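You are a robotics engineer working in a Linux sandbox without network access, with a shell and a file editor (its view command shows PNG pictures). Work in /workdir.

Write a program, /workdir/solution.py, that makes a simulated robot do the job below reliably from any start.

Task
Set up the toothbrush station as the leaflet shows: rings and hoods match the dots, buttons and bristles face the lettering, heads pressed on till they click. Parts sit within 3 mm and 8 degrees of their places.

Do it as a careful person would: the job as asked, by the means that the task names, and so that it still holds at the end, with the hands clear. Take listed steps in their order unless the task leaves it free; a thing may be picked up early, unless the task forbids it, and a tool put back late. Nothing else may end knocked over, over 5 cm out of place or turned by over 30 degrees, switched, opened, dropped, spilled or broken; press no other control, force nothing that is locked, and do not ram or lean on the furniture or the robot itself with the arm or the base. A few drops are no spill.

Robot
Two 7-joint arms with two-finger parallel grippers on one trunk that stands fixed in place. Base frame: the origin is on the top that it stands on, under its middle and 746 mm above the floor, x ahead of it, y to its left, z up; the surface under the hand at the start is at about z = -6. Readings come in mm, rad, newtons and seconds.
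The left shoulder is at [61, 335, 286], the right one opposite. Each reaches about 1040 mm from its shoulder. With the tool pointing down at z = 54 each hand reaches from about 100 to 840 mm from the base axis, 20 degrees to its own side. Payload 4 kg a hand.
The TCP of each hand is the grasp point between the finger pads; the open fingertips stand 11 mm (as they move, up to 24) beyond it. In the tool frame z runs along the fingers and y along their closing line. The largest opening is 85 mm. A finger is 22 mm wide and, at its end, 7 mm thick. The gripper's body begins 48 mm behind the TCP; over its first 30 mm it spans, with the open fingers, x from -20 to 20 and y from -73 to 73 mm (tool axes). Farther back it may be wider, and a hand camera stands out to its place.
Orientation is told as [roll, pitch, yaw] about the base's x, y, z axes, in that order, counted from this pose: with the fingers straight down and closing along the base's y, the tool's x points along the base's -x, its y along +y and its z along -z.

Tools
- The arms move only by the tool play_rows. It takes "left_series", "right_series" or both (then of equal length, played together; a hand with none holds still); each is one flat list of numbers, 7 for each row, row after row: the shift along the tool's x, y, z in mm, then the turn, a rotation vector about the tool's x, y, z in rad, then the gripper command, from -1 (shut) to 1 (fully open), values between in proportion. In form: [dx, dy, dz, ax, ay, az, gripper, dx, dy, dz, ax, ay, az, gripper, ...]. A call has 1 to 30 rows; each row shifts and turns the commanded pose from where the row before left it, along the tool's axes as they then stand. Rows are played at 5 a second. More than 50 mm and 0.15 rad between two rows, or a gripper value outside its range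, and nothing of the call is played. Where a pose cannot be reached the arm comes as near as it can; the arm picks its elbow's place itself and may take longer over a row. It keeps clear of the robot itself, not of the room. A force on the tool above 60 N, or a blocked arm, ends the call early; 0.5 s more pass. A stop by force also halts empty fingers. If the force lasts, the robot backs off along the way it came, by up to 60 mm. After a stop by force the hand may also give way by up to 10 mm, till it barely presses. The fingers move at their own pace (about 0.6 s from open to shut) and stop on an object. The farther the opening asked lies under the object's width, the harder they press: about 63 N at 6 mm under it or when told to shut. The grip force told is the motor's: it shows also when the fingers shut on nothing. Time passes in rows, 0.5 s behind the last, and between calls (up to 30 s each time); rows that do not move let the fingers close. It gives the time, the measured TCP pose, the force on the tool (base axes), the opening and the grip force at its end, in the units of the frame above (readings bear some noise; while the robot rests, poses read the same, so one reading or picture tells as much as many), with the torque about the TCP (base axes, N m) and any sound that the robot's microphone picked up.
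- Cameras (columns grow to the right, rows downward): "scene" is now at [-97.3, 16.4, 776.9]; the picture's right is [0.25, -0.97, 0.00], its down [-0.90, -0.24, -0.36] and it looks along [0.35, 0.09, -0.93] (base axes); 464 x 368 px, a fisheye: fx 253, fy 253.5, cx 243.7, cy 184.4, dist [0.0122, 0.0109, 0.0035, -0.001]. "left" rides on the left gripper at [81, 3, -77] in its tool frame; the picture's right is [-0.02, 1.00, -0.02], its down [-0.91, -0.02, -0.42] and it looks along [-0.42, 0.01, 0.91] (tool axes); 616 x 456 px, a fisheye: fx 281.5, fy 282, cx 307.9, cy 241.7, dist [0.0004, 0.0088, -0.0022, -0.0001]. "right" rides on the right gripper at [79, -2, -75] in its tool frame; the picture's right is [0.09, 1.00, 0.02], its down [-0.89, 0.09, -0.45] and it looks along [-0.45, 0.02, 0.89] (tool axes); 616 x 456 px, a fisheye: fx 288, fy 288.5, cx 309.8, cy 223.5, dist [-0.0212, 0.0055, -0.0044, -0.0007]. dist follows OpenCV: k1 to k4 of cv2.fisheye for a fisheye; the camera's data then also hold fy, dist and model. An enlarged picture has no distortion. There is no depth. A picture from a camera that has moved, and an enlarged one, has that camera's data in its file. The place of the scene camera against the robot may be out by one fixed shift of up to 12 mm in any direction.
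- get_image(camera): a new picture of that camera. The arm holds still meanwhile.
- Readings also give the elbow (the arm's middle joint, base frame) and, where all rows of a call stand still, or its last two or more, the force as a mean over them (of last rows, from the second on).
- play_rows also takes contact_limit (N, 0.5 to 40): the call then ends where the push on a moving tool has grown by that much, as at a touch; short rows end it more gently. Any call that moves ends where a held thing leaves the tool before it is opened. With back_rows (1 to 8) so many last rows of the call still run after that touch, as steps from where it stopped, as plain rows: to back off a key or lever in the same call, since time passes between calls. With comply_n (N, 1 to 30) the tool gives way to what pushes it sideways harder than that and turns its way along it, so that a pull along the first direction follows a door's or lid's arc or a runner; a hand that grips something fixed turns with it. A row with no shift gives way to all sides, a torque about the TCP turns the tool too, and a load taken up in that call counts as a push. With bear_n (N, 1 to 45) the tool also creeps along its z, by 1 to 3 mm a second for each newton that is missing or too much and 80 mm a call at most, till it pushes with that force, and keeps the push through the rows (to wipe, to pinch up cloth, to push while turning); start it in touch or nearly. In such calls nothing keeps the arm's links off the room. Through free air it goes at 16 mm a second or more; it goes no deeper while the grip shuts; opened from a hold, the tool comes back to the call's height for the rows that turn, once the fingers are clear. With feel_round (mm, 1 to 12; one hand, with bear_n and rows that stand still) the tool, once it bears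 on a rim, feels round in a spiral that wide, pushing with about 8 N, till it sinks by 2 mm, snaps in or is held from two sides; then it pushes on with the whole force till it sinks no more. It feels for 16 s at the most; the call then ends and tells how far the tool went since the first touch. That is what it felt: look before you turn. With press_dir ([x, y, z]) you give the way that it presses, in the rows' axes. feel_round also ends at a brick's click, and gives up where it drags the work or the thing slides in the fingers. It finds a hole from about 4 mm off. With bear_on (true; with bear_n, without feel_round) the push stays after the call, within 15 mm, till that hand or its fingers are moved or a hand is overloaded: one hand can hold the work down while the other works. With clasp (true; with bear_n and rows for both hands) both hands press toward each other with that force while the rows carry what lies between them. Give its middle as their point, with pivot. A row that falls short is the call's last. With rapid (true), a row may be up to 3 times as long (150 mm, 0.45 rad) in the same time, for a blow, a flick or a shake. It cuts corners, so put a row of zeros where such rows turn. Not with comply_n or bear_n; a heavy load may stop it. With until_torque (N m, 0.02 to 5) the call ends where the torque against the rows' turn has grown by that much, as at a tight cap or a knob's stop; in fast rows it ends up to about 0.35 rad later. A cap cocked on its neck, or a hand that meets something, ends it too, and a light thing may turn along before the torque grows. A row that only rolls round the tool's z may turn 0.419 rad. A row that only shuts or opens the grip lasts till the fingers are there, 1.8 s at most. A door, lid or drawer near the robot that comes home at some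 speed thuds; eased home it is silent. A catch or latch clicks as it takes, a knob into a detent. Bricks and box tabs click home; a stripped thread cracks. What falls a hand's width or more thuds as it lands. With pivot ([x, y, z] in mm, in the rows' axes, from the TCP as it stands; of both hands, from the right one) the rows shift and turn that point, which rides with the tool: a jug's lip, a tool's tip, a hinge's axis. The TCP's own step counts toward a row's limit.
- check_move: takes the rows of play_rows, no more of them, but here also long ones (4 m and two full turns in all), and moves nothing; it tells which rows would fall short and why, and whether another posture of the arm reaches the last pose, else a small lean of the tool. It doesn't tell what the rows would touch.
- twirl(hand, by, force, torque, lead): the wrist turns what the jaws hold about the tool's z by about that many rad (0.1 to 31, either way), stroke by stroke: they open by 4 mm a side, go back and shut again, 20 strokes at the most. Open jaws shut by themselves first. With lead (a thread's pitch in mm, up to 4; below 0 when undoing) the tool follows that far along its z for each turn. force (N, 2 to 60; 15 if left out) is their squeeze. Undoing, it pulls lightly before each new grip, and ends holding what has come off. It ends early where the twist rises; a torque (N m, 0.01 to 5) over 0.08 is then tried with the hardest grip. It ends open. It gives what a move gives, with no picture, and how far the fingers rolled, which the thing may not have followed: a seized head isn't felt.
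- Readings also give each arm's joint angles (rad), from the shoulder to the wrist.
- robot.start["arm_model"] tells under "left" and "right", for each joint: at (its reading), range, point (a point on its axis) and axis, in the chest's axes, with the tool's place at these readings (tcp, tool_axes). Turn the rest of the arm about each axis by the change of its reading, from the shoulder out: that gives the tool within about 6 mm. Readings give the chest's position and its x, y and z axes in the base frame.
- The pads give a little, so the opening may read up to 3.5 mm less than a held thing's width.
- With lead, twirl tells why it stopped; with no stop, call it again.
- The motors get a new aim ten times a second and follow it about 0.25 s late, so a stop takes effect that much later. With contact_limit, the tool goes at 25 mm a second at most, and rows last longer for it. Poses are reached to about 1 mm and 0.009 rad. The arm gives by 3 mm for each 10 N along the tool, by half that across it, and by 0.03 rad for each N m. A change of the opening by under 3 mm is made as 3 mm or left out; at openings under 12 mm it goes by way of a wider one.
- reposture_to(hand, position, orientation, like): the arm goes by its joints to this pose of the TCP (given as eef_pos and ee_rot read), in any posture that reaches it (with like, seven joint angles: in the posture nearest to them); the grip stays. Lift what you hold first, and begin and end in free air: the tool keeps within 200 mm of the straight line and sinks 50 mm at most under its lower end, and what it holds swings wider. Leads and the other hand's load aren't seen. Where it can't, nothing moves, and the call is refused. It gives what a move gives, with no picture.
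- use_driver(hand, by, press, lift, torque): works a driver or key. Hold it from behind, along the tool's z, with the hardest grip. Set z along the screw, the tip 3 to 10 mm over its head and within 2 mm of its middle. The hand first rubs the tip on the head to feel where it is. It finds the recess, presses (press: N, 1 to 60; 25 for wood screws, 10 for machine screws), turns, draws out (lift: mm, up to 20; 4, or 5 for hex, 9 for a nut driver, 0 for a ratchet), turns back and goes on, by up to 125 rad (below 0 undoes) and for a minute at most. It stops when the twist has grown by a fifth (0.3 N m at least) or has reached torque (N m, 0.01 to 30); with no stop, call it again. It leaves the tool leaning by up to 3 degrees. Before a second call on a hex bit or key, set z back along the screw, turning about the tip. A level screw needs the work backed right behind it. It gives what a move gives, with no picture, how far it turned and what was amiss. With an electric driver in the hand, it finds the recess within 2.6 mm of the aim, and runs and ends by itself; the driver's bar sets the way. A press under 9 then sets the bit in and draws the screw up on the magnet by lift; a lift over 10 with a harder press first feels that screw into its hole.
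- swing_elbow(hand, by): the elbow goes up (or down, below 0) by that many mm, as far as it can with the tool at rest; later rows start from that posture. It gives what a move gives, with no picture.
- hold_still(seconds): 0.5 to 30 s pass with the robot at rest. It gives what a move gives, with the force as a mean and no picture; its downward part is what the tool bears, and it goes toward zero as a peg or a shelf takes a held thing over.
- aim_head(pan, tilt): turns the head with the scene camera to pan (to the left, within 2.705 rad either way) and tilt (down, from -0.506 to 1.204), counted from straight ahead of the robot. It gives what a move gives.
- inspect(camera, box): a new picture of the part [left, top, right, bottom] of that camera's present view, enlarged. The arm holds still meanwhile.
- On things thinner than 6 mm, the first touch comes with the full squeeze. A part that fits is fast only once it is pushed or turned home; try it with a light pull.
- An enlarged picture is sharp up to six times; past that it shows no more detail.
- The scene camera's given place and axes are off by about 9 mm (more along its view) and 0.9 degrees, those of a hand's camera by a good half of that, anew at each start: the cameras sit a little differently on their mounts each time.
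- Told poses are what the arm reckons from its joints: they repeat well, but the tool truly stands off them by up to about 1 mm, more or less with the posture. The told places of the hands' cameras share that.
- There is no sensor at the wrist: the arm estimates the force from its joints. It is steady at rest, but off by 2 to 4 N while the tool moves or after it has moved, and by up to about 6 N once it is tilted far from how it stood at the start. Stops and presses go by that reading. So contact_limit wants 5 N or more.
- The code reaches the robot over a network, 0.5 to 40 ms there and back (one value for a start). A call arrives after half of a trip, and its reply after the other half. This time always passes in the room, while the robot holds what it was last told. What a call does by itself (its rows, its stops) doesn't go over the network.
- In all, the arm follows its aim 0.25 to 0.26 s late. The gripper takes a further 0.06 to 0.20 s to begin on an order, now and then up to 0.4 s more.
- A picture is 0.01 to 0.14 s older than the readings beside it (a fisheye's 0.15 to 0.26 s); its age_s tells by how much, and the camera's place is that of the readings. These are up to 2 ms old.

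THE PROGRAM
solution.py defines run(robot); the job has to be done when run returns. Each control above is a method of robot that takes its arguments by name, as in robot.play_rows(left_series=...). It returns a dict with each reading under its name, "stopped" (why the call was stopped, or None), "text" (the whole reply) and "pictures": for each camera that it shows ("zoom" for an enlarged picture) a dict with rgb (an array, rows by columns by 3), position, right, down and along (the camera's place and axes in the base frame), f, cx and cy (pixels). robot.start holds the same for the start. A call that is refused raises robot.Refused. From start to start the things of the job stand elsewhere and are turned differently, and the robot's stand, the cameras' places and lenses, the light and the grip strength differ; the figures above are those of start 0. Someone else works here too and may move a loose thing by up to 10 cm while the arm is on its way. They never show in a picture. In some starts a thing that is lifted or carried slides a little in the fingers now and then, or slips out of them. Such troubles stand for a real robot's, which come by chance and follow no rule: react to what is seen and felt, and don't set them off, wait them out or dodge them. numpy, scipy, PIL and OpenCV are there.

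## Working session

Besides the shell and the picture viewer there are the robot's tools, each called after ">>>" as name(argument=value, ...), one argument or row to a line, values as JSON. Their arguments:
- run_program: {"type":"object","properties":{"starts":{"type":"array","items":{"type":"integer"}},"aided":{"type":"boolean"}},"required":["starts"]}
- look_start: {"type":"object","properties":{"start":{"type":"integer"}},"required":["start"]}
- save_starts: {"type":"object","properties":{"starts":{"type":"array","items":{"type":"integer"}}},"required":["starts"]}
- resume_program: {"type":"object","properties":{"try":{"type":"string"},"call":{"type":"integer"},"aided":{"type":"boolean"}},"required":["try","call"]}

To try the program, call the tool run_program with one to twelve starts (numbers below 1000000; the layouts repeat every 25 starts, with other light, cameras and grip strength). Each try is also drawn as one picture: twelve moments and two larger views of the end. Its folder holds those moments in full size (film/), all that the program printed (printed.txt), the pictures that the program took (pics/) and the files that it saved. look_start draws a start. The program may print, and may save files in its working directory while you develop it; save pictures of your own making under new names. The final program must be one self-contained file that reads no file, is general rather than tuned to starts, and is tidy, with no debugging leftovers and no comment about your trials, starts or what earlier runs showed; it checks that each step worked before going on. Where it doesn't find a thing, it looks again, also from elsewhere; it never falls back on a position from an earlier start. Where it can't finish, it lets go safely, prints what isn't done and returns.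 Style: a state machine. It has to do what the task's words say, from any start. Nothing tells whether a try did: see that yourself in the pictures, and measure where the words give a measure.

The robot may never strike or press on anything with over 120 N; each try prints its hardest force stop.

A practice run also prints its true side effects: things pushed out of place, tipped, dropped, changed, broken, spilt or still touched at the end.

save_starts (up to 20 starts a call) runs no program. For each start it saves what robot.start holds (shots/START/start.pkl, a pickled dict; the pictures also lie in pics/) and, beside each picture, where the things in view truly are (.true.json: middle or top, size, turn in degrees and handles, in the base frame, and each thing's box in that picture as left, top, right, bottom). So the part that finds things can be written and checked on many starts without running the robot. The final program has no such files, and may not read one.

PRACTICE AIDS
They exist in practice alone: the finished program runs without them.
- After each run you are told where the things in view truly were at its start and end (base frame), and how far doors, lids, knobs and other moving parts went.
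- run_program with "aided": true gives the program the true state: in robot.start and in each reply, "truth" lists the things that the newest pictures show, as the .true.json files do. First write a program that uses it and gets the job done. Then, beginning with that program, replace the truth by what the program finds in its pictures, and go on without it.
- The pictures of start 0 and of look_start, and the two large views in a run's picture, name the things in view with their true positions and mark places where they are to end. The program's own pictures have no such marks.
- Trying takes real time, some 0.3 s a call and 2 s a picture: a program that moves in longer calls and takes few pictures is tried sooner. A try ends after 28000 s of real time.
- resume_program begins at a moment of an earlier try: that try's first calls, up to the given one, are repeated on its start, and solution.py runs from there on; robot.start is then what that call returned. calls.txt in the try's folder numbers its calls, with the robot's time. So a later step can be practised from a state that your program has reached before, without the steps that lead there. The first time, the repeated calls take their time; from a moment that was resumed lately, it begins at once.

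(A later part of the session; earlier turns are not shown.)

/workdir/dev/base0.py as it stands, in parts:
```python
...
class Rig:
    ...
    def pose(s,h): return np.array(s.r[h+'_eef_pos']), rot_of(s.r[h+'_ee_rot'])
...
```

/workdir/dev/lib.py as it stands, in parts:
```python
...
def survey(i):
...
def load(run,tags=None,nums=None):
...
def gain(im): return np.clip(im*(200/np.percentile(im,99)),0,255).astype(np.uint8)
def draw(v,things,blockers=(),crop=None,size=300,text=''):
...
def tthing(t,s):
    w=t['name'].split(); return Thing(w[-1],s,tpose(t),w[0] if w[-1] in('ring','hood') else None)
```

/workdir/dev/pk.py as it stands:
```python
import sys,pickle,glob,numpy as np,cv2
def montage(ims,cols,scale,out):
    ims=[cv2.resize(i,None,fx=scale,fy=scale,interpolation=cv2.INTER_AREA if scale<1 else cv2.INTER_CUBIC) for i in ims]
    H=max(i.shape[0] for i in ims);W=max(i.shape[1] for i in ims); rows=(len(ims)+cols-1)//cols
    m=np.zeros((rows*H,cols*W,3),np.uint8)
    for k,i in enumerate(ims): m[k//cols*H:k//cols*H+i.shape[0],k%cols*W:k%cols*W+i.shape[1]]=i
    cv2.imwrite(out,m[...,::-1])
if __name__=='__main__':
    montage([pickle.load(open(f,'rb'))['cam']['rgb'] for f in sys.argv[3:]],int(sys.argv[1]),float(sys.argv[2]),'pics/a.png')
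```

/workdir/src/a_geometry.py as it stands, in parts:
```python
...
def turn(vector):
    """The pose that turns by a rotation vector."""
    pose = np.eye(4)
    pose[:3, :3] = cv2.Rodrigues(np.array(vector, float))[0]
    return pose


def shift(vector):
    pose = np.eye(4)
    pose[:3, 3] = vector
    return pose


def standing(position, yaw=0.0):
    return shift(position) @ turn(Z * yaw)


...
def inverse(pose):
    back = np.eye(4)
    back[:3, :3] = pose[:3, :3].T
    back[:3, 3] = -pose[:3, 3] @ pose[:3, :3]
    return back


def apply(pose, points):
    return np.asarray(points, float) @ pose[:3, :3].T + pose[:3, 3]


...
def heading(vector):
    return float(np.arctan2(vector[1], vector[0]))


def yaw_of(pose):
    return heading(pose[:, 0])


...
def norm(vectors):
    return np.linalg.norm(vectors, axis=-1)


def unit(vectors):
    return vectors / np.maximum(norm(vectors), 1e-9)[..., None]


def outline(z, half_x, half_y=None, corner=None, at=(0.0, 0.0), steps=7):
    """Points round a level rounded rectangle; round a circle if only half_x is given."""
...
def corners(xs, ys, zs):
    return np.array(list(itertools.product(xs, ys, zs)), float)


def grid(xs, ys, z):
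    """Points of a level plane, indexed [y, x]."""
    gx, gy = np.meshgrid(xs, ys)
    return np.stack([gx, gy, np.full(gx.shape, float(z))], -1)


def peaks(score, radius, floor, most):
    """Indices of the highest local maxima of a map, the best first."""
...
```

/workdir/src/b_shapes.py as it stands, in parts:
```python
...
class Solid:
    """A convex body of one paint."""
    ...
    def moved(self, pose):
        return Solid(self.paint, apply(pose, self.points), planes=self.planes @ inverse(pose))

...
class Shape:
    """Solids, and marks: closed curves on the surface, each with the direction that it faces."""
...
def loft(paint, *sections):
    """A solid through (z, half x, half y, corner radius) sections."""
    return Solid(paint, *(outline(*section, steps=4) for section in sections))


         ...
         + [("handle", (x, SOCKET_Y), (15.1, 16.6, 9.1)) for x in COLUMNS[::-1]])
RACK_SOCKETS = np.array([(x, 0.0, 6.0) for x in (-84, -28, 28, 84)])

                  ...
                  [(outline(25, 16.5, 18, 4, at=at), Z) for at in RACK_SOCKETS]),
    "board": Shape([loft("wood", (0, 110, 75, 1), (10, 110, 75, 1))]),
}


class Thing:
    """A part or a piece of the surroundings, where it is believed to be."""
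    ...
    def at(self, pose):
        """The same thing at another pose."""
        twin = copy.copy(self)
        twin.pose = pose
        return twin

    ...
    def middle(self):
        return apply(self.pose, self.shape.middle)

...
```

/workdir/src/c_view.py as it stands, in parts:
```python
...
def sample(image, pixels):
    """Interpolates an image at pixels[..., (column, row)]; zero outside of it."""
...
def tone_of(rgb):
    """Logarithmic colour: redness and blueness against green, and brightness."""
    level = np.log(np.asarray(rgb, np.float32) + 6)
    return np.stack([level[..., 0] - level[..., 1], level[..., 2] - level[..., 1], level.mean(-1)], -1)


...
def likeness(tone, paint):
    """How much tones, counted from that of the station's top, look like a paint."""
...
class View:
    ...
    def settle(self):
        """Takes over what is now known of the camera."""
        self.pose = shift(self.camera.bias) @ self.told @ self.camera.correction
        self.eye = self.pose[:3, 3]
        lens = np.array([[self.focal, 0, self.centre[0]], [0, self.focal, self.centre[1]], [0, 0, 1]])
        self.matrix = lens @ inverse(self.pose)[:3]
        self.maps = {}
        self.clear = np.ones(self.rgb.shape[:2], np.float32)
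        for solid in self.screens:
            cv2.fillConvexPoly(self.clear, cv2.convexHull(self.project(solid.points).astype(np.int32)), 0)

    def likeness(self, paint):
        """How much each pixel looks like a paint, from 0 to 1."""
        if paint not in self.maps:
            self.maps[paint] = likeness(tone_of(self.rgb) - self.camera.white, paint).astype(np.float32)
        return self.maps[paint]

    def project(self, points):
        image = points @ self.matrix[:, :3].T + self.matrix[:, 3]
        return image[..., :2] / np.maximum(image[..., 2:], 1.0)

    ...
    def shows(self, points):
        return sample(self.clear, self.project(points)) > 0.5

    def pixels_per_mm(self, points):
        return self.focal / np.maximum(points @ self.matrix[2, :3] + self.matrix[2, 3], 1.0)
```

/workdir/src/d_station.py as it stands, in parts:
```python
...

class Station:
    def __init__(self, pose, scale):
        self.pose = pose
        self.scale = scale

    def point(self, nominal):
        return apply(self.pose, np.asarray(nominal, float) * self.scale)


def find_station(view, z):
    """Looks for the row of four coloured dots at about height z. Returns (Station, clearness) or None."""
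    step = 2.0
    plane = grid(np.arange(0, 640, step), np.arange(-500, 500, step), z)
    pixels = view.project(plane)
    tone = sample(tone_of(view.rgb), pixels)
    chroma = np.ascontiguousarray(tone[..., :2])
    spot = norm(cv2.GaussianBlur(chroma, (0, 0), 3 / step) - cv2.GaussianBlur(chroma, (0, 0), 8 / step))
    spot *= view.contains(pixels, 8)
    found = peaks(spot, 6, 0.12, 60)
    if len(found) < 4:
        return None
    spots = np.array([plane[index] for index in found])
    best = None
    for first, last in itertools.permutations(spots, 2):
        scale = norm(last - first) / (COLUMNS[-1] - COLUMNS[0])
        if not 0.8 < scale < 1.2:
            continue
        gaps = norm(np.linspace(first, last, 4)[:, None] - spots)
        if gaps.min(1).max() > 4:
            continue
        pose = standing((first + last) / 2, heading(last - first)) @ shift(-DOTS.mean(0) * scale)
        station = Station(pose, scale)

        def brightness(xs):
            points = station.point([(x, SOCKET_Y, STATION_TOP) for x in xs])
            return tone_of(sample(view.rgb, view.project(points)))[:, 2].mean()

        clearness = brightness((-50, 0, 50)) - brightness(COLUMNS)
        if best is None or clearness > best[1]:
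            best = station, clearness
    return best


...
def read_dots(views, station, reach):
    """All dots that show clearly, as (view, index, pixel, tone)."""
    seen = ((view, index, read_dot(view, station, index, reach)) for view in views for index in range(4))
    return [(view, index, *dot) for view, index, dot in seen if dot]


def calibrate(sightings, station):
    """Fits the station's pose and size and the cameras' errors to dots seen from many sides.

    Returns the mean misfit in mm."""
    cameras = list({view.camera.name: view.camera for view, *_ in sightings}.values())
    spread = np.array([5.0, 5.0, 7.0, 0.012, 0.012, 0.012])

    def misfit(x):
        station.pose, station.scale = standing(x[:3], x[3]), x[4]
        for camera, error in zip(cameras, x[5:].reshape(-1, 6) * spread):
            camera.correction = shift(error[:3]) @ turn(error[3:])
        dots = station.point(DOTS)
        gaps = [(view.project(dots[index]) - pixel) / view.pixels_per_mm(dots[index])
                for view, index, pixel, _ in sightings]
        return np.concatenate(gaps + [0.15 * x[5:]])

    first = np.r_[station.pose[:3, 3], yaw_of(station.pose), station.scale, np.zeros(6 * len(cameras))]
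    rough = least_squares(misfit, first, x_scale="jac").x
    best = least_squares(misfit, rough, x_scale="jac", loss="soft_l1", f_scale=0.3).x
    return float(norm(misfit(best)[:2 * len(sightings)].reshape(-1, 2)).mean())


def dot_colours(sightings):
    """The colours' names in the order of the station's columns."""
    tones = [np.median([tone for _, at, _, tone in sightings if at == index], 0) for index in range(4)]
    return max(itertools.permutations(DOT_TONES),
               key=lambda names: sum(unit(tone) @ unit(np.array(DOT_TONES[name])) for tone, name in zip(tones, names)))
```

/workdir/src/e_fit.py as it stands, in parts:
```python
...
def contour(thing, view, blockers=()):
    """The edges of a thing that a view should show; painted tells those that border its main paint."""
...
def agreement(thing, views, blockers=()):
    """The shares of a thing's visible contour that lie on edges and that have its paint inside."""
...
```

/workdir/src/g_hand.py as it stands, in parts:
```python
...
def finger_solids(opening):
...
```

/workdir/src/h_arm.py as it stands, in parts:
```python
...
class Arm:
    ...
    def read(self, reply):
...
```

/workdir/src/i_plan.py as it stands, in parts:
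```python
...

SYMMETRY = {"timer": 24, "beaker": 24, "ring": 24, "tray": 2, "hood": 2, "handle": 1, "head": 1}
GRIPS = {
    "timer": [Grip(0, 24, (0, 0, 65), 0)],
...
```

View /workdir/pics/a.png

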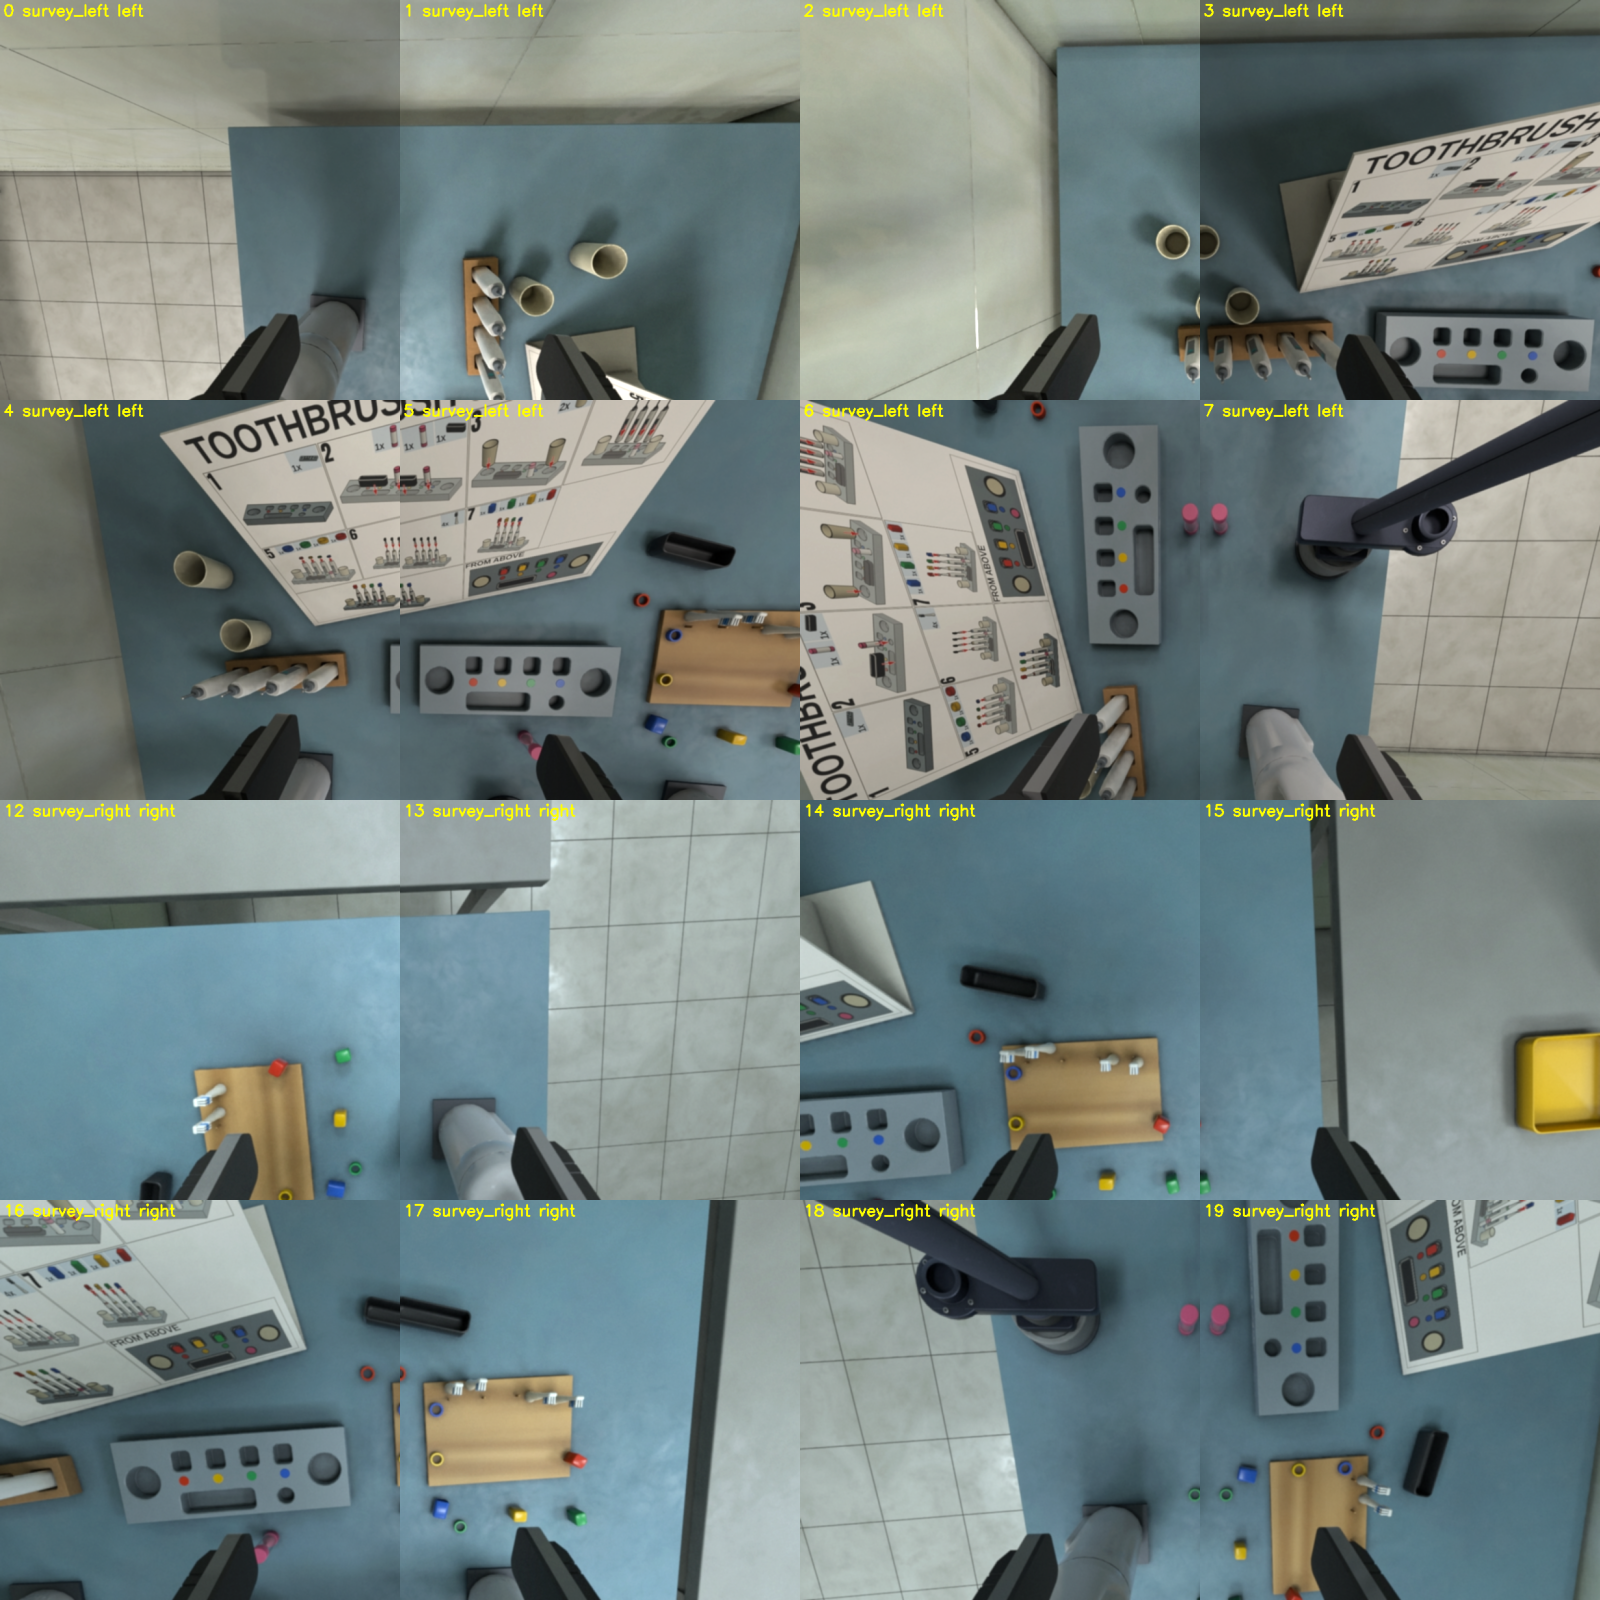

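```bash
cd /workdir && python - <<'E'
import re
p='src/c_view.py'; s=open(p).read()
a=s.index('        self.maps = {}\n        self.clear'); b=s.index('    def likeness(self, paint):')
s=s[:a]+'''        self.maps = {}

    @property
    def clear(self):
        """1 at the pixels that no screen covers, else 0."""
        if "clear" not in self.maps:
            mask = self.maps["clear"] = np.ones(self.rgb.shape[:2], np.float32)
            for solid in self.screens:
                cv2.fillConvexPoly(mask, cv2.convexHull(self.project(solid.points).astype(np.int32)), 0)
        return self.maps["clear"]

'''+s[b:]
open(p,'w').write(s)
p='src/d_station.py'; s=open(p).read()
a=s.index('class Station:'); b=s.index('def find_station')
s=s[:a]+s[b:]
s=s.replace('Returns (Station, clearness) or None.','Returns the station or None.')
s=s.replace('station = Station(pose, scale)','station = Thing("station", scale, pose)')
s=s.replace('''    best = None
    for first, last in itertools.permutations(spots, 2):''','''    best = 0.03, None
    for first, last in itertools.permutations(spots, 2):''')
s=s.replace('''        if best is None or clearness > best[1]:
            best = station, clearness
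    return best
''','''        if clearness > best[0]:
            best = clearness, station
    return best[1]
''')
a=s.index('def calibrate('); b=s.index('def dot_colours')
s=s[:a]+'''def calibrate(sightings, station):
    """Fits the cameras' errors to dots seen from many sides. Returns the station and the mean misfit in mm."""
    views = list(dict.fromkeys(view for view, *_ in sightings))
    cameras = list(dict.fromkeys(view.camera for view in views))
    spread = np.array([5.0, 5.0, 7.0, 0.012, 0.012, 0.012, 0.8, 0.8, 0.8])

    def misfit(x):
        for camera, error in zip(cameras, x[5:].reshape(-1, 9) * spread):
            camera.correction, camera.bias = shift(error[:3]) @ turn(error[3:6]), error[6:]
        for view in views:
            view.settle()
        dots = apply(standing(x[:3], x[3]), DOTS * x[4])
        gaps = [(view.project(dots[index]) - pixel) / view.pixels_per_mm(dots[index])
                for view, index, pixel, _ in sightings]
        return np.concatenate(gaps + [0.4 * x[5:]])

    first = np.r_[station.pose[:3, 3], yaw_of(station.pose), station.scale, np.zeros(9 * len(cameras))]
    rough = least_squares(misfit, first, x_scale="jac").x
    best = least_squares(misfit, rough, x_scale="jac", loss="soft_l1", f_scale=0.6).x
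    gaps = misfit(best)[:2 * len(sightings)].reshape(-1, 2)
    return Thing("station", best[4], standing(best[:3], best[3])), float(norm(gaps).mean())


def balance(views, station):
    """Takes the tone of the station's top as each camera's neutral."""
    top = station.point([(x, y, STATION_TOP) for x in (-100, -50, 0, 50, 100) for y in (-2, 54)])
    for camera in {view.camera for view in views}:
        tones = [tone_of(sample(view.rgb, view.project(top)))[view.shows(top)] for view in views if view.camera is camera]
        camera.white = np.median(np.vstack(tones), 0)
    for view in views:
        view.settle()


'''+s[b:]
open(p,'w').write(s)
E
cd dev && cat > t6.py <<'E'
from lib import *
for i in range(10):
    cams,views,T=survey(i); views=[v for v in views if v.camera.name!='scene']
    t0=time.time()
    st=find_station([v for v in views if 'cal' in v.tag][0],28)
    for r in(20,5): S=read_dots(views,st,r); st,e=calibrate(S,st)
    balance(views,st)
    tz=np.mean([t['foot_top_z'][0] for t in T if t['name'].split()[-1] in('beaker','timer','tray')]); hs=np.mean([np.diff(t['foot_top_z']) for t in T if 'handle' in t['name']])/161
    print(i,len(S),round(e,2),st.pose[:3,3],round(st.scale,4),'true z',tz,'s',round(hs,3),[c.correction[:3,3] for c in cams.values()][1:],[c.bias for c in cams.values()][1:],round(time.time()-t0,1))
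    pickle.dump((st.pose,st.scale,{k:(c.correction,c.bias,c.white) for k,c in cams.items()}),open(f'cal{i}.pkl','wb'))
E
python t6.py
cat > t2.py <<'E'
from lib import *
def setup(i):
    cams,views,T=survey(i); pose,s,cor=pickle.load(open(f'/workdir/dev/cal{i}.pkl','rb'))
    for k,c in cams.items(): c.correction,c.bias,c.white=cor[k]
    st=Thing('station',s,pose); views=[v for v in views if v.camera.name!='scene']
    for v in views:
        h=v.camera.name; P=shift(v.read[h+'_eef_pos']+v.camera.bias); P[:3,:3]=Rotation.from_euler('xyz',v.read[h+'_ee_rot']).as_matrix()@TOLD_ZERO
        v.screens=[so.moved(P) for so in finger_solids(85)]; v.settle(); v.raw=v.rgb.astype(np.uint8)
    return cams,views,T,st
E
```

```text
0 56 0.23 [294.69  -9.92  -6.33] 1.0294 true z -6.0 s 1.031 [array([ 5.87, -3.17, -2.18]), array([ 0.51, -1.46,  1.04])] [array([-0.07,  0.02,  0.09]), array([ 0.07, -0.02, -0.09])] 0.7
1 43 0.15 [ 277.14 -155.05   -2.21] 1.0052 true z -2.0 s 1.006 [array([ 0.32, -7.95,  7.63]), array([ 1.77, -1.25, 10.98])] [array([ 0.13,  0.12, -0.18]), array([-0.13, -0.12,  0.18])] 0.5
2 52 0.2 [268.21 -85.38 -10.34] 0.9693 true z -10.0 s 0.969 [array([-0.4 ,  1.39, -0.19]), array([-3.56, -0.48, -4.52])] [array([-0.05,  0.11, -0.22]), array([ 0.05, -0.11,  0.22])] 0.6
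3 51 0.26 [269.8  -57.96  -2.06] 0.9275 true z -2.0 s 0.932 [array([-0.19,  1.  , -2.65]), array([-1.46,  1.69, -3.13])] [array([-0.05, -0.07,  0.32]), array([ 0.05,  0.07, -0.32])] 0.6
4 55 0.21 [309.16 -30.77  -5.66] 0.9539 true z -5.0 s 0.952 [array([ 2.5 , -0.44,  4.16]), array([1.3 , 4.04, 4.89])] [array([-0.19, -0.04, -0.19]), array([0.19, 0.04, 0.19])] 0.7
5 49 0.32 [285.19  20.04  -5.91] 0.9458 true z -5.0 s 0.95 [array([-2.03, -2.24,  2.73]), array([-1.55,  3.6 , -1.19])] [array([-0.1 , -0.05, -0.16]), array([0.1 , 0.05, 0.16])] 0.6
6 52 0.19 [279.13 -68.62  -0.31] 0.9485 true z 0.0 s 0.95 [array([-4.97,  6.99, -8.15]), array([-3.93,  2.89,  5.73])] [array([-0.37, -0.11,  0.54]), array([ 0.37,  0.11, -0.54])] 0.6
7 51 0.22 [244.17 -48.35  -7.65] 0.975 true z -7.0 s 0.98 [array([9.31, 0.73, 2.73]), array([-0.8 ,  2.24,  2.84])] [array([ 0.33, -0.4 , -0.53]), array([-0.33,  0.4 ,  0.53])] 0.6
8 49 0.3 [310.68 -16.49  -4.95] 0.9365 true z -5.0 s 0.938 [array([-3.23,  4.33,  8.21]), array([ 0.35,  6.84, -7.97])] [array([ 0.18, -0.39,  0.1 ]), array([-0.18,  0.39, -0.1 ])] 0.6
9 48 0.17 [305.27   3.85  -9.02] 1.0083 true z -9.0 s 1.006 [array([-4.72,  2.7 ,  5.64]), array([ 6.2 , -0.13, -9.74])] [array([-0.35,  0.07, -0.15]), array([ 0.35, -0.07,  0.15])] 0.6
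```

```bash
cd /workdir/dev && cat >> lib.py <<'E'
def tri(obs):
    A=np.zeros((3,3)); b=np.zeros(3)
    for v,u in obs:
        d=unit(v.pose[:3,:3]@np.r_[(np.array(u)-v.centre)/v.focal,1]); M=np.eye(3)-np.outer(d,d); A+=M; b+=M@v.eye
    return np.linalg.solve(A,b)
def onz(v,u,z):
    d=v.pose[:3,:3]@np.r_[(np.array(u)-v.centre)/v.focal,1]; return v.eye+d*(z-v.eye[2])/d[2]
E
cat > t7.py <<'E'
from t2 import *
cams,V,T,st=setup(5); z=st.pose[2,3]
tl=tri([(V[3],(235,234)),(V[4],(246,54))]); bl=tri([(V[3],(155,448)),(V[4],(485,346)),(V[16],(34,345))]); br=tri([(V[16],(471,229)),(V[19],(314,266)),(V[14],(172,326))])
print(tl,bl,br,onz(V[3],(123,282),z),onz(V[14],(109,125),z))
F=inverse(standing((bl+br)/2*[1,1,0]+Z*z,heading(br-bl)))
print(apply(F,[tl,bl,br,onz(V[3],(123,282),z),onz(V[14],(109,125),z)]),st.scale)
ims=[]
for i in range(10):
    cams,V,T,st=setup(i); ims.append(gain(V[3].raw))
montage(ims,5,0.55,'/workdir/pics/a.png')
E
python t7.py
```

```text
[504.09 358.86 255.15] [359.03 317.62   0.98] [465.68 -82.98  -1.95] [543.66 367.49  -5.91] [650.65 -34.24  -5.91]
[[-209.8   150.79  261.06]
 [-207.28    0.      6.9 ]
 [ 207.28    0.      3.96]
 [-207.97  191.25    0.  ]
 [ 207.77  191.28   -0.  ]] 0.9457906867171091
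```

View /workdir/pics/a.png

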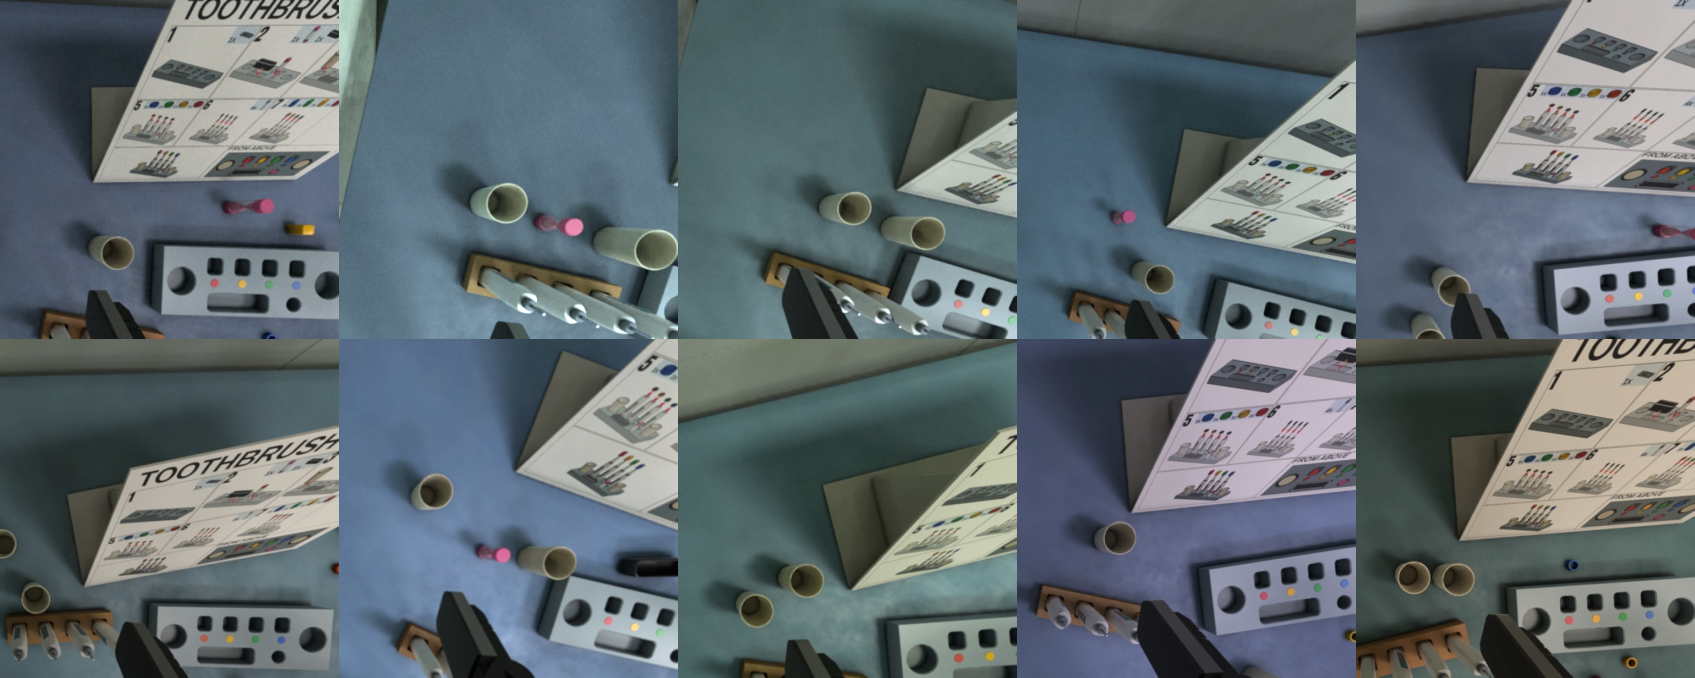

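```bash
cd /workdir/dev && cat > t8.py <<'E'
from t2 import *
COL={'red':(255,0,0),'yellow':(255,255,0),'green':(0,255,0),'blue':(0,80,255),'pink':(255,100,200),'wood':(150,80,0),'white':(200,200,200),'cream':(0,160,160),'black':(90,0,130)}
def false(v,keys=COL): return np.clip(sum(v.likeness(p)[...,None]*COL[p] for p in keys)*v.clear[...,None],0,255).astype(np.uint8)
if __name__=='__main__':
  ims=[]
  for i in range(10):
    cams,V,T,st=setup(i); ims+=[false(V[4]),false(V[17])]; z=st.pose[2,3]
    if i==0: print(norm(onz(V[3],np.array((92,181))/.55,z+5)-onz(V[3],np.array((91,87))/.55,z)))
  montage(ims,5,0.55,'/workdir/pics/a.png')
E
python t8.py
```

```text
184.3426881857928
```

View /workdir/pics/a.png

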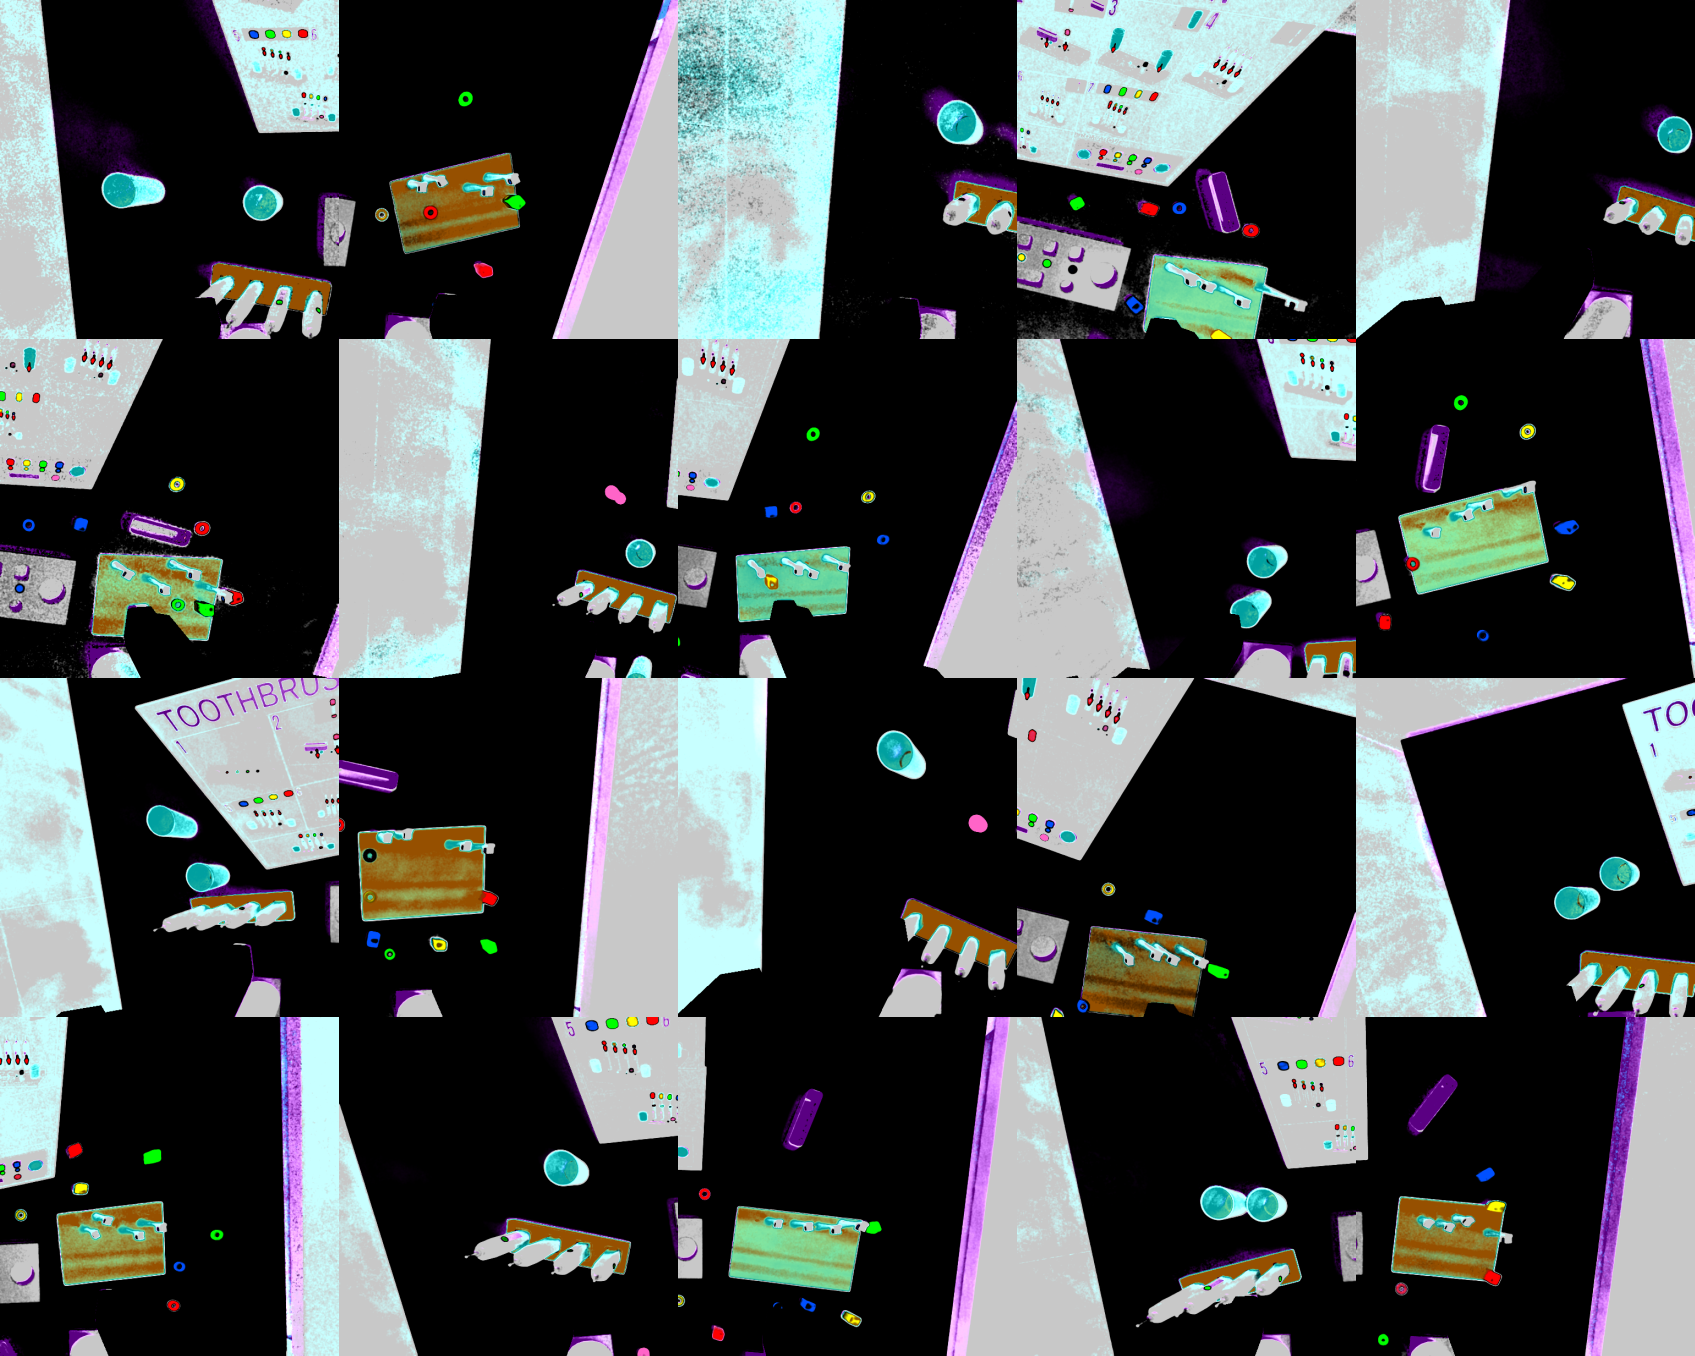

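```bash
cd /workdir/dev && cat > t9.py <<'E'
from t2 import *
def pol(t): return '%4d %.2f %5.2f'%(np.degrees(np.arctan2(t[1],t[0])),norm(t[:2]),t[2])
for i in range(10):
    cams,V,T,st=setup(i); z=st.pose[2,3]; out=[]
    def tone(P):
        return np.median(np.vstack([(tone_of(sample(v.rgb,v.project(P)))-v.camera.white)[v.shows(P)] for v in V if 'survey' in v.tag]),0)
    out.append('tab '+pol(tone(grid(np.arange(100,700,30),np.arange(-550,550,30),z).reshape(-1,3))))
    for n in('blue ring','blue hood','yellow ring','yellow hood','green ring','red ring'):
        t=[tthing(t,st.scale) for t in T if t['name']==n][0]
        out.append(n[0]+n[-4]+' '+pol(tone(t.point(outline(6,9) if 'ring' in n else outline(10,3)))))
    print(' | '.join(out))
E
python t9.py
```

```text
tab   99 0.12 -0.23 | br  132 0.65 -0.44 | bh  127 0.64 -0.04 | yr  -71 1.07 -0.22 | yh  -77 1.64 -0.57 | gr -140 0.95 -0.56 | rr   -2 1.12 -0.51
tab  121 0.05 -0.41 | br  120 0.54 -0.34 | bh  127 0.62 -0.20 | yr  -70 0.70 -0.21 | yh  -75 1.08  0.15 | gr -143 0.51 -0.11 | rr   -8 0.97 -0.36
tab -177 0.09 -0.33 | br  119 0.64 -0.41 | bh  130 0.72 -0.38 | yr  -75 1.03 -0.01 | yh  -67 0.67  0.45 | gr -135 0.66 -0.23 | rr  -14 0.92 -0.38
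tab  140 0.15 -0.17 | br  127 0.51 -0.26 | bh  141 0.71 -0.53 | yr  -71 0.83  0.05 | yh  -70 1.06 -0.21 | gr -143 0.71 -0.44 | rr    0 0.85 -0.51
tab  128 0.09 -0.25 | br  116 0.48 -0.40 | bh  121 0.68 -0.15 | yr  -75 0.98  0.06 | yh  -76 1.03  0.19 | gr -145 0.74 -0.30 | rr  -14 0.86 -0.40
tab  164 0.10 -0.12 | br  104 0.53 -0.39 | bh  123 0.69 -0.36 | yr  -78 1.38 -0.31 | yh  -78 1.45 -0.37 | gr -145 0.58 -0.41 | rr  -17 1.00 -0.59
tab  117 0.19 -0.15 | br  116 0.45 -0.67 | bh  132 0.76 -0.50 | yr  -69 0.93 -0.21 | yh  -77 1.49 -0.85 | gr -144 0.72 -0.48 | rr    5 0.73 -0.30
tab  160 0.11 -0.15 | br  117 0.44 -0.21 | bh  128 0.70 -0.36 | yr  -71 0.86 -0.19 | yh  -78 1.64 -0.50 | gr -138 0.41 -0.11 | rr   -3 0.68 -0.24
tab  105 0.13 -0.19 | br  117 0.57 -0.59 | bh  134 0.67 -0.62 | yr  -73 0.84 -0.33 | yh  -71 0.95 -0.05 | gr -146 0.59 -0.42 | rr   -6 0.90 -0.57
tab -177 0.13 -0.32 | br  136 0.61 -0.74 | bh  129 0.72 -0.47 | yr  -67 0.88 -0.50 | yh  -76 1.30 -0.20 | gr -138 0.79 -1.01 | rr    7 0.82 -0.46
```

```bash
cd /workdir && python - <<'E'
p='src/b_shapes.py'; s=open(p).read()
s=s.replace('''    "board": Shape([loft("wood", (0, 110, 75, 1), (10, 110, 75, 1))]),
''','''    "board": Shape([loft("wood", (0, 110, 75, 1), (10, 110, 75, 1))]),
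    "leaflet": Shape([Solid("white", corners((-210, 210), (0, 4), [4]), corners((-210, 210), (149, 153), [261])),
                      Solid("white", corners((-210, 210), (0, 186), (0, 4)))]),
''')
s=s.replace('''RACK_SOCKETS = np.array''','''SYMMETRY = {"timer": 24, "beaker": 24, "ring": 24, "tray": 2, "hood": 2, "rack": 2, "board": 2,
            "handle": 1, "head": 1, "station": 1, "leaflet": 1}
RACK_SOCKETS = np.array''')
open(p,'w').write(s)
p='src/i_plan.py'; s=open(p).read()
s=s.replace('''SYMMETRY = {"timer": 24, "beaker": 24, "ring": 24, "tray": 2, "hood": 2, "handle": 1, "head": 1}
''','')
open(p,'w').write(s)
E
cat > src/f_find.py <<'E'
# ---------------------------------------------------------------- finding things

# The sides, other than the foot, on which a part can lie.
SIDES = {"timer": (X,), "beaker": (X,), "ring": (X,), "tray": (Y,), "hood": (X, Y, Z),
         "handle": (X, -X, Y, -Y), "head": (X, -X, Y, -Y)}


def resting(thing, down):
    """The thing lying on that side, with its middle above the origin."""
    planes = ConvexHull(thing.shape.points - thing.shape.middle).equations
    face = planes[(planes[:, :3] @ down / -planes[:, 3]).argmax()]
    roll = unit(np.cross(face[:3], -Z) + 1e-6 * X) * np.arccos(np.clip(-face[2], -1, 1))
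    return thing.at(shift(Z * -face[3]) @ turn(roll) @ shift(-thing.shape.middle))


def spun(thing, angle):
    """The thing turned about the upright line through its middle."""
    return thing.at(standing(thing.middle, angle) @ shift(-thing.middle) @ thing.pose)


def blobs(thing, views, area, z, most):
    """Places in an area (two corners) at which all views show about as much of the paint as this thing has."""
    points = thing.points()
    size = np.sqrt(ConvexHull(points[:, :2]).volume / np.pi)
    step = max(size / 8, 2.0)
    cells = tuple(int(count) + 1 for count in (area[1] - area[0]) / step)
    height = points[:, 2].max()
    levels = (0.2, 0.5, 0.8) if height > 2.5 * size else (0.6,)
    sums = 0.0
    for view in views:
        layers = cv2.merge([view.likeness(thing.paint) * view.clear, view.clear])
        for level in levels:
            plane = np.array([[step, 0, area[0][0]], [0, step, area[0][1]], [0, 0, z + level * height], [0, 0, 1]])
            sums += cv2.warpPerspective(layers, view.matrix @ plane, cells, flags=cv2.INTER_LINEAR | cv2.WARP_INVERSE_MAP)
    votes = (sums[..., 0] / (sums[..., 1] + 0.3 * len(levels))) ** 2
    score = cv2.GaussianBlur(votes, (0, 0), 0.6 * size / step) - cv2.GaussianBlur(votes, (0, 0), 1.6 * size / step)
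    return [np.array([*(area[0] + step * np.array(index[::-1])), 0])
            for index in peaks(score, int(size / step), 0.006, most)]


def best_views(thing, views, most=5):
    """The few views that show a thing most fully and sharply."""
    points = thing.points()
    worth = [view.shows(points).mean() ** 2 * view.pixels_per_mm(thing.middle) for view in views]
    return [views[index] for index in np.argsort(worth)[::-1][:most] if worth[index] > 0.02]


def contrast(thing, views, shifts, depth, blockers=()):
    """For each shift of a thing, how much more of its paint lies inside its contour than outside."""
    total, weight = np.zeros(len(shifts)), 6.0
    for view in views:
        edge = contour(thing, view, blockers)
        some = np.flatnonzero(edge.painted)[::edge.painted.sum() // 48 + 1]
        pixels = view.project(edge.points[some] + shifts[:, None])
        across = edge.normals[some] * np.maximum(depth * view.pixels_per_mm(edge.points[some]), 1.5)[:, None]
        inside, outside = sample(view.likeness(thing.paint), np.stack([pixels - across, pixels + 1.3 * across]))
        seen = sample(view.clear, pixels + 1.3 * across)
        total += ((inside - outside) * seen).sum(1)
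        weight = weight + seen.sum(1)
    return total / weight


def close_in(thing, views, period, blockers=()):
    """The thing shifted and turned on its support to where it stands out most, and how much it does."""
    radius = norm((thing.points() - thing.middle)[:, :2]).max()
    step = max(radius / 10, 1.5)
    angles = np.linspace(0, period, int(period * radius / step / 2) + 1, endpoint=False)
    for count in (4, 2, 2):
        span = np.arange(-count, count + 1) * step
        shifts = grid(span, span, 0).reshape(-1, 3)
        options = [spun(thing, angle) for angle in angles]
        scores = np.array([contrast(option, views, shifts, max(step, 1.2), blockers) for option in options])
        which, where = np.unravel_index(scores.argmax(), scores.shape)
        thing = thing.at(shift(shifts[where]) @ options[which].pose)
        angles = np.array([0, -1, 1] if period > 1 else [0]) * step / radius
        step /= 2
    return thing, scores.max()
E
cd dev && cat > t10.py <<'E'
from t2 import *
AREA=np.array([[-80.,-680],[760,620]])
def ps(t): return '(%.0f %.0f %.0f %.0f°)'%(*t.middle,np.degrees(yaw_of(t.pose)))
ims=[]
for i in map(int,sys.argv[1:]):
    cams,V,T,st=setup(i); z=st.pose[2,3]; known=[st]
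    for kind in('leaflet','board','rack'):
        t0=time.time(); th=resting(Thing(kind,1.0 if kind=='leaflet' else st.scale,np.eye(4)),-Z); res=[]
        for p in blobs(th,V,AREA,z,4):
            g=th.at(shift(p+Z*z)@th.pose); vs=best_views(g,V); g,sc=close_in(g,vs,2*np.pi/SYMMETRY[kind]); vs=best_views(g,V); g=fit(g,vs,(5,5,0,0,0,.05),reach=6); res.append((sc,g,p,agreement(g,vs)))
        res.sort(key=lambda r:-r[0]); known.append(res[0][1])
        print(i,kind,' '.join('%.2f %s d%.0f %.2f/%.2f'%(sc,ps(g),norm((g.middle-p)[:2]),*a) for sc,g,p,a in res[:2]),'%.1fs'%(time.time()-t0))
        g=res[0][1]; ims.append(draw(best_views(g,V)[0],[g],(),g.points() if kind!='leaflet' else None,330))
    pickle.dump([(k.kind,k.scale,k.pose) for k in known],open(f'big{i}.pkl','wb'))
montage(ims,6,1,'/workdir/pics/a.png')
E
python t10.py 0 1 2 3 4 5 6 7 8 9
```

```text
0 leaflet 0.82 (585 87 124 -90°) d34 0.57/0.60 0.52 (318 -757 124 177°) d77 0.53/0.93 0.8s
0 board 0.57 (144 282 -1 78°) d65 0.48/0.47 0.52 (363 -381 -1 109°) d22 0.54/0.39 0.5s
0 rack 0.55 (189 265 7 78°) d63 0.42/0.43 0.28 (327 -408 7 109°) d29 0.17/0.54 0.2s
1 leaflet 0.73 (555 -202 128 -98°) d25 0.43/0.63 0.54 (-148 221 128 82°) d72 0.50/0.83 0.9s
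1 board 0.55 (220 -499 3 88°) d13 0.56/0.43 0.27 (264 179 3 82°) d74 0.29/0.33 0.5s
1 rack 0.56 (309 182 10 82°) d54 0.43/0.55 0.52 (307 163 10 82°) d65 0.38/0.51 0.4s
2 leaflet 0.81 (536 -119 120 -98°) d27 0.47/0.56 0.55 (606 623 120 -12°) d116 0.47/0.95 0.8s
2 board 0.63 (213 -409 -5 83°) d16 0.55/0.86 0.27 (245 220 -5 79°) d64 0.36/0.33 0.5s
2 rack 0.44 (286 203 2 78°) d61 0.40/0.46 0.41 (179 -324 2 173°) d55 0.25/0.55 0.3s
3 leaflet 0.58 (515 -46 128 -96°) d17 0.59/0.97 0.37 (-164 475 128 84°) d151 0.36/0.96 0.7s
3 board 0.60 (227 -373 3 95°) d14 0.66/0.58 0.37 (214 276 3 80°) d65 0.42/0.33 0.5s
3 rack 0.41 (251 245 10 80°) d45 0.36/0.35 0.30 (195 -388 10 96°) d19 0.10/0.70 0.2s
4 leaflet 0.70 (576 58 125 -90°) d46 0.60/0.89 0.57 (-154 -149 125 101°) d76 0.49/0.74 0.8s
4 board 0.62 (68 136 -1 99°) d60 0.45/0.47 0.54 (371 -340 -1 102°) d15 0.59/0.43 0.5s
4 rack 0.73 (109 149 6 99°) d30 0.59/0.81 0.56 (110 143 6 99°) d66 0.59/0.61 0.4s
5 leaflet 0.94 (501 141 125 -75°) d12 0.73/0.96 0.58 (457 -734 125 -176°) d56 0.62/0.89 0.8s
5 board 0.50 (335 -317 -1 93°) d12 0.54/0.72 0.30 (229 360 -1 98°) d63 0.30/0.33 0.5s
5 rack 0.48 (295 -328 6 93°) d46 0.18/0.64 0.47 (274 349 6 98°) d62 0.36/0.46 0.2s
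6 leaflet 0.71 (529 664 130 -9°) d84 0.62/0.92 0.71 (565 -73 130 -105°) d49 0.58/0.97 0.8s
6 board 0.56 (224 -385 4 88°) d26 0.61/0.61 0.42 (151 265 4 69°) d49 0.47/0.27 0.5s
6 rack 0.46 (192 251 12 69°) d65 0.55/0.29 0.41 (181 -305 12 -3°) d47 0.21/0.47 0.2s
7 leaflet 0.60 (490 -7 123 -79°) d3 0.59/0.98 0.58 (769 542 123 -81°) d116 0.53/0.79 0.7s
7 board 0.76 (302 -368 -3 96°) d24 0.66/0.68 0.41 (150 282 -3 81°) d67 0.52/0.46 0.5s
7 rack 0.58 (191 263 5 81°) d58 0.43/0.46 0.40 (263 -380 5 96°) d53 0.17/0.63 0.2s
8 leaflet 0.92 (565 59 126 -88°) d32 0.59/0.92 0.38 (662 -749 126 3°) d110 0.25/0.79 0.8s
8 board 0.59 (335 -340 -0 88°) d9 0.68/0.67 0.34 (251 347 -0 74°) d63 0.31/0.28 0.5s
8 rack 0.39 (377 -352 7 88°) d70 0.23/0.75 0.38 (280 293 7 74°) d32 0.39/0.34 0.2s
9 leaflet 0.80 (560 48 121 -86°) d10 0.52/0.90 0.36 (355 -755 121 -177°) d122 0.46/0.83 0.8s
9 board 0.62 (329 -346 -4 87°) d17 0.43/0.56 0.35 (194 363 -4 104°) d60 0.40/0.41 0.5s
9 rack 0.77 (236 379 4 104°) d58 0.49/0.69 0.52 (243 349 4 104°) d57 0.37/0.58 0.4s
```

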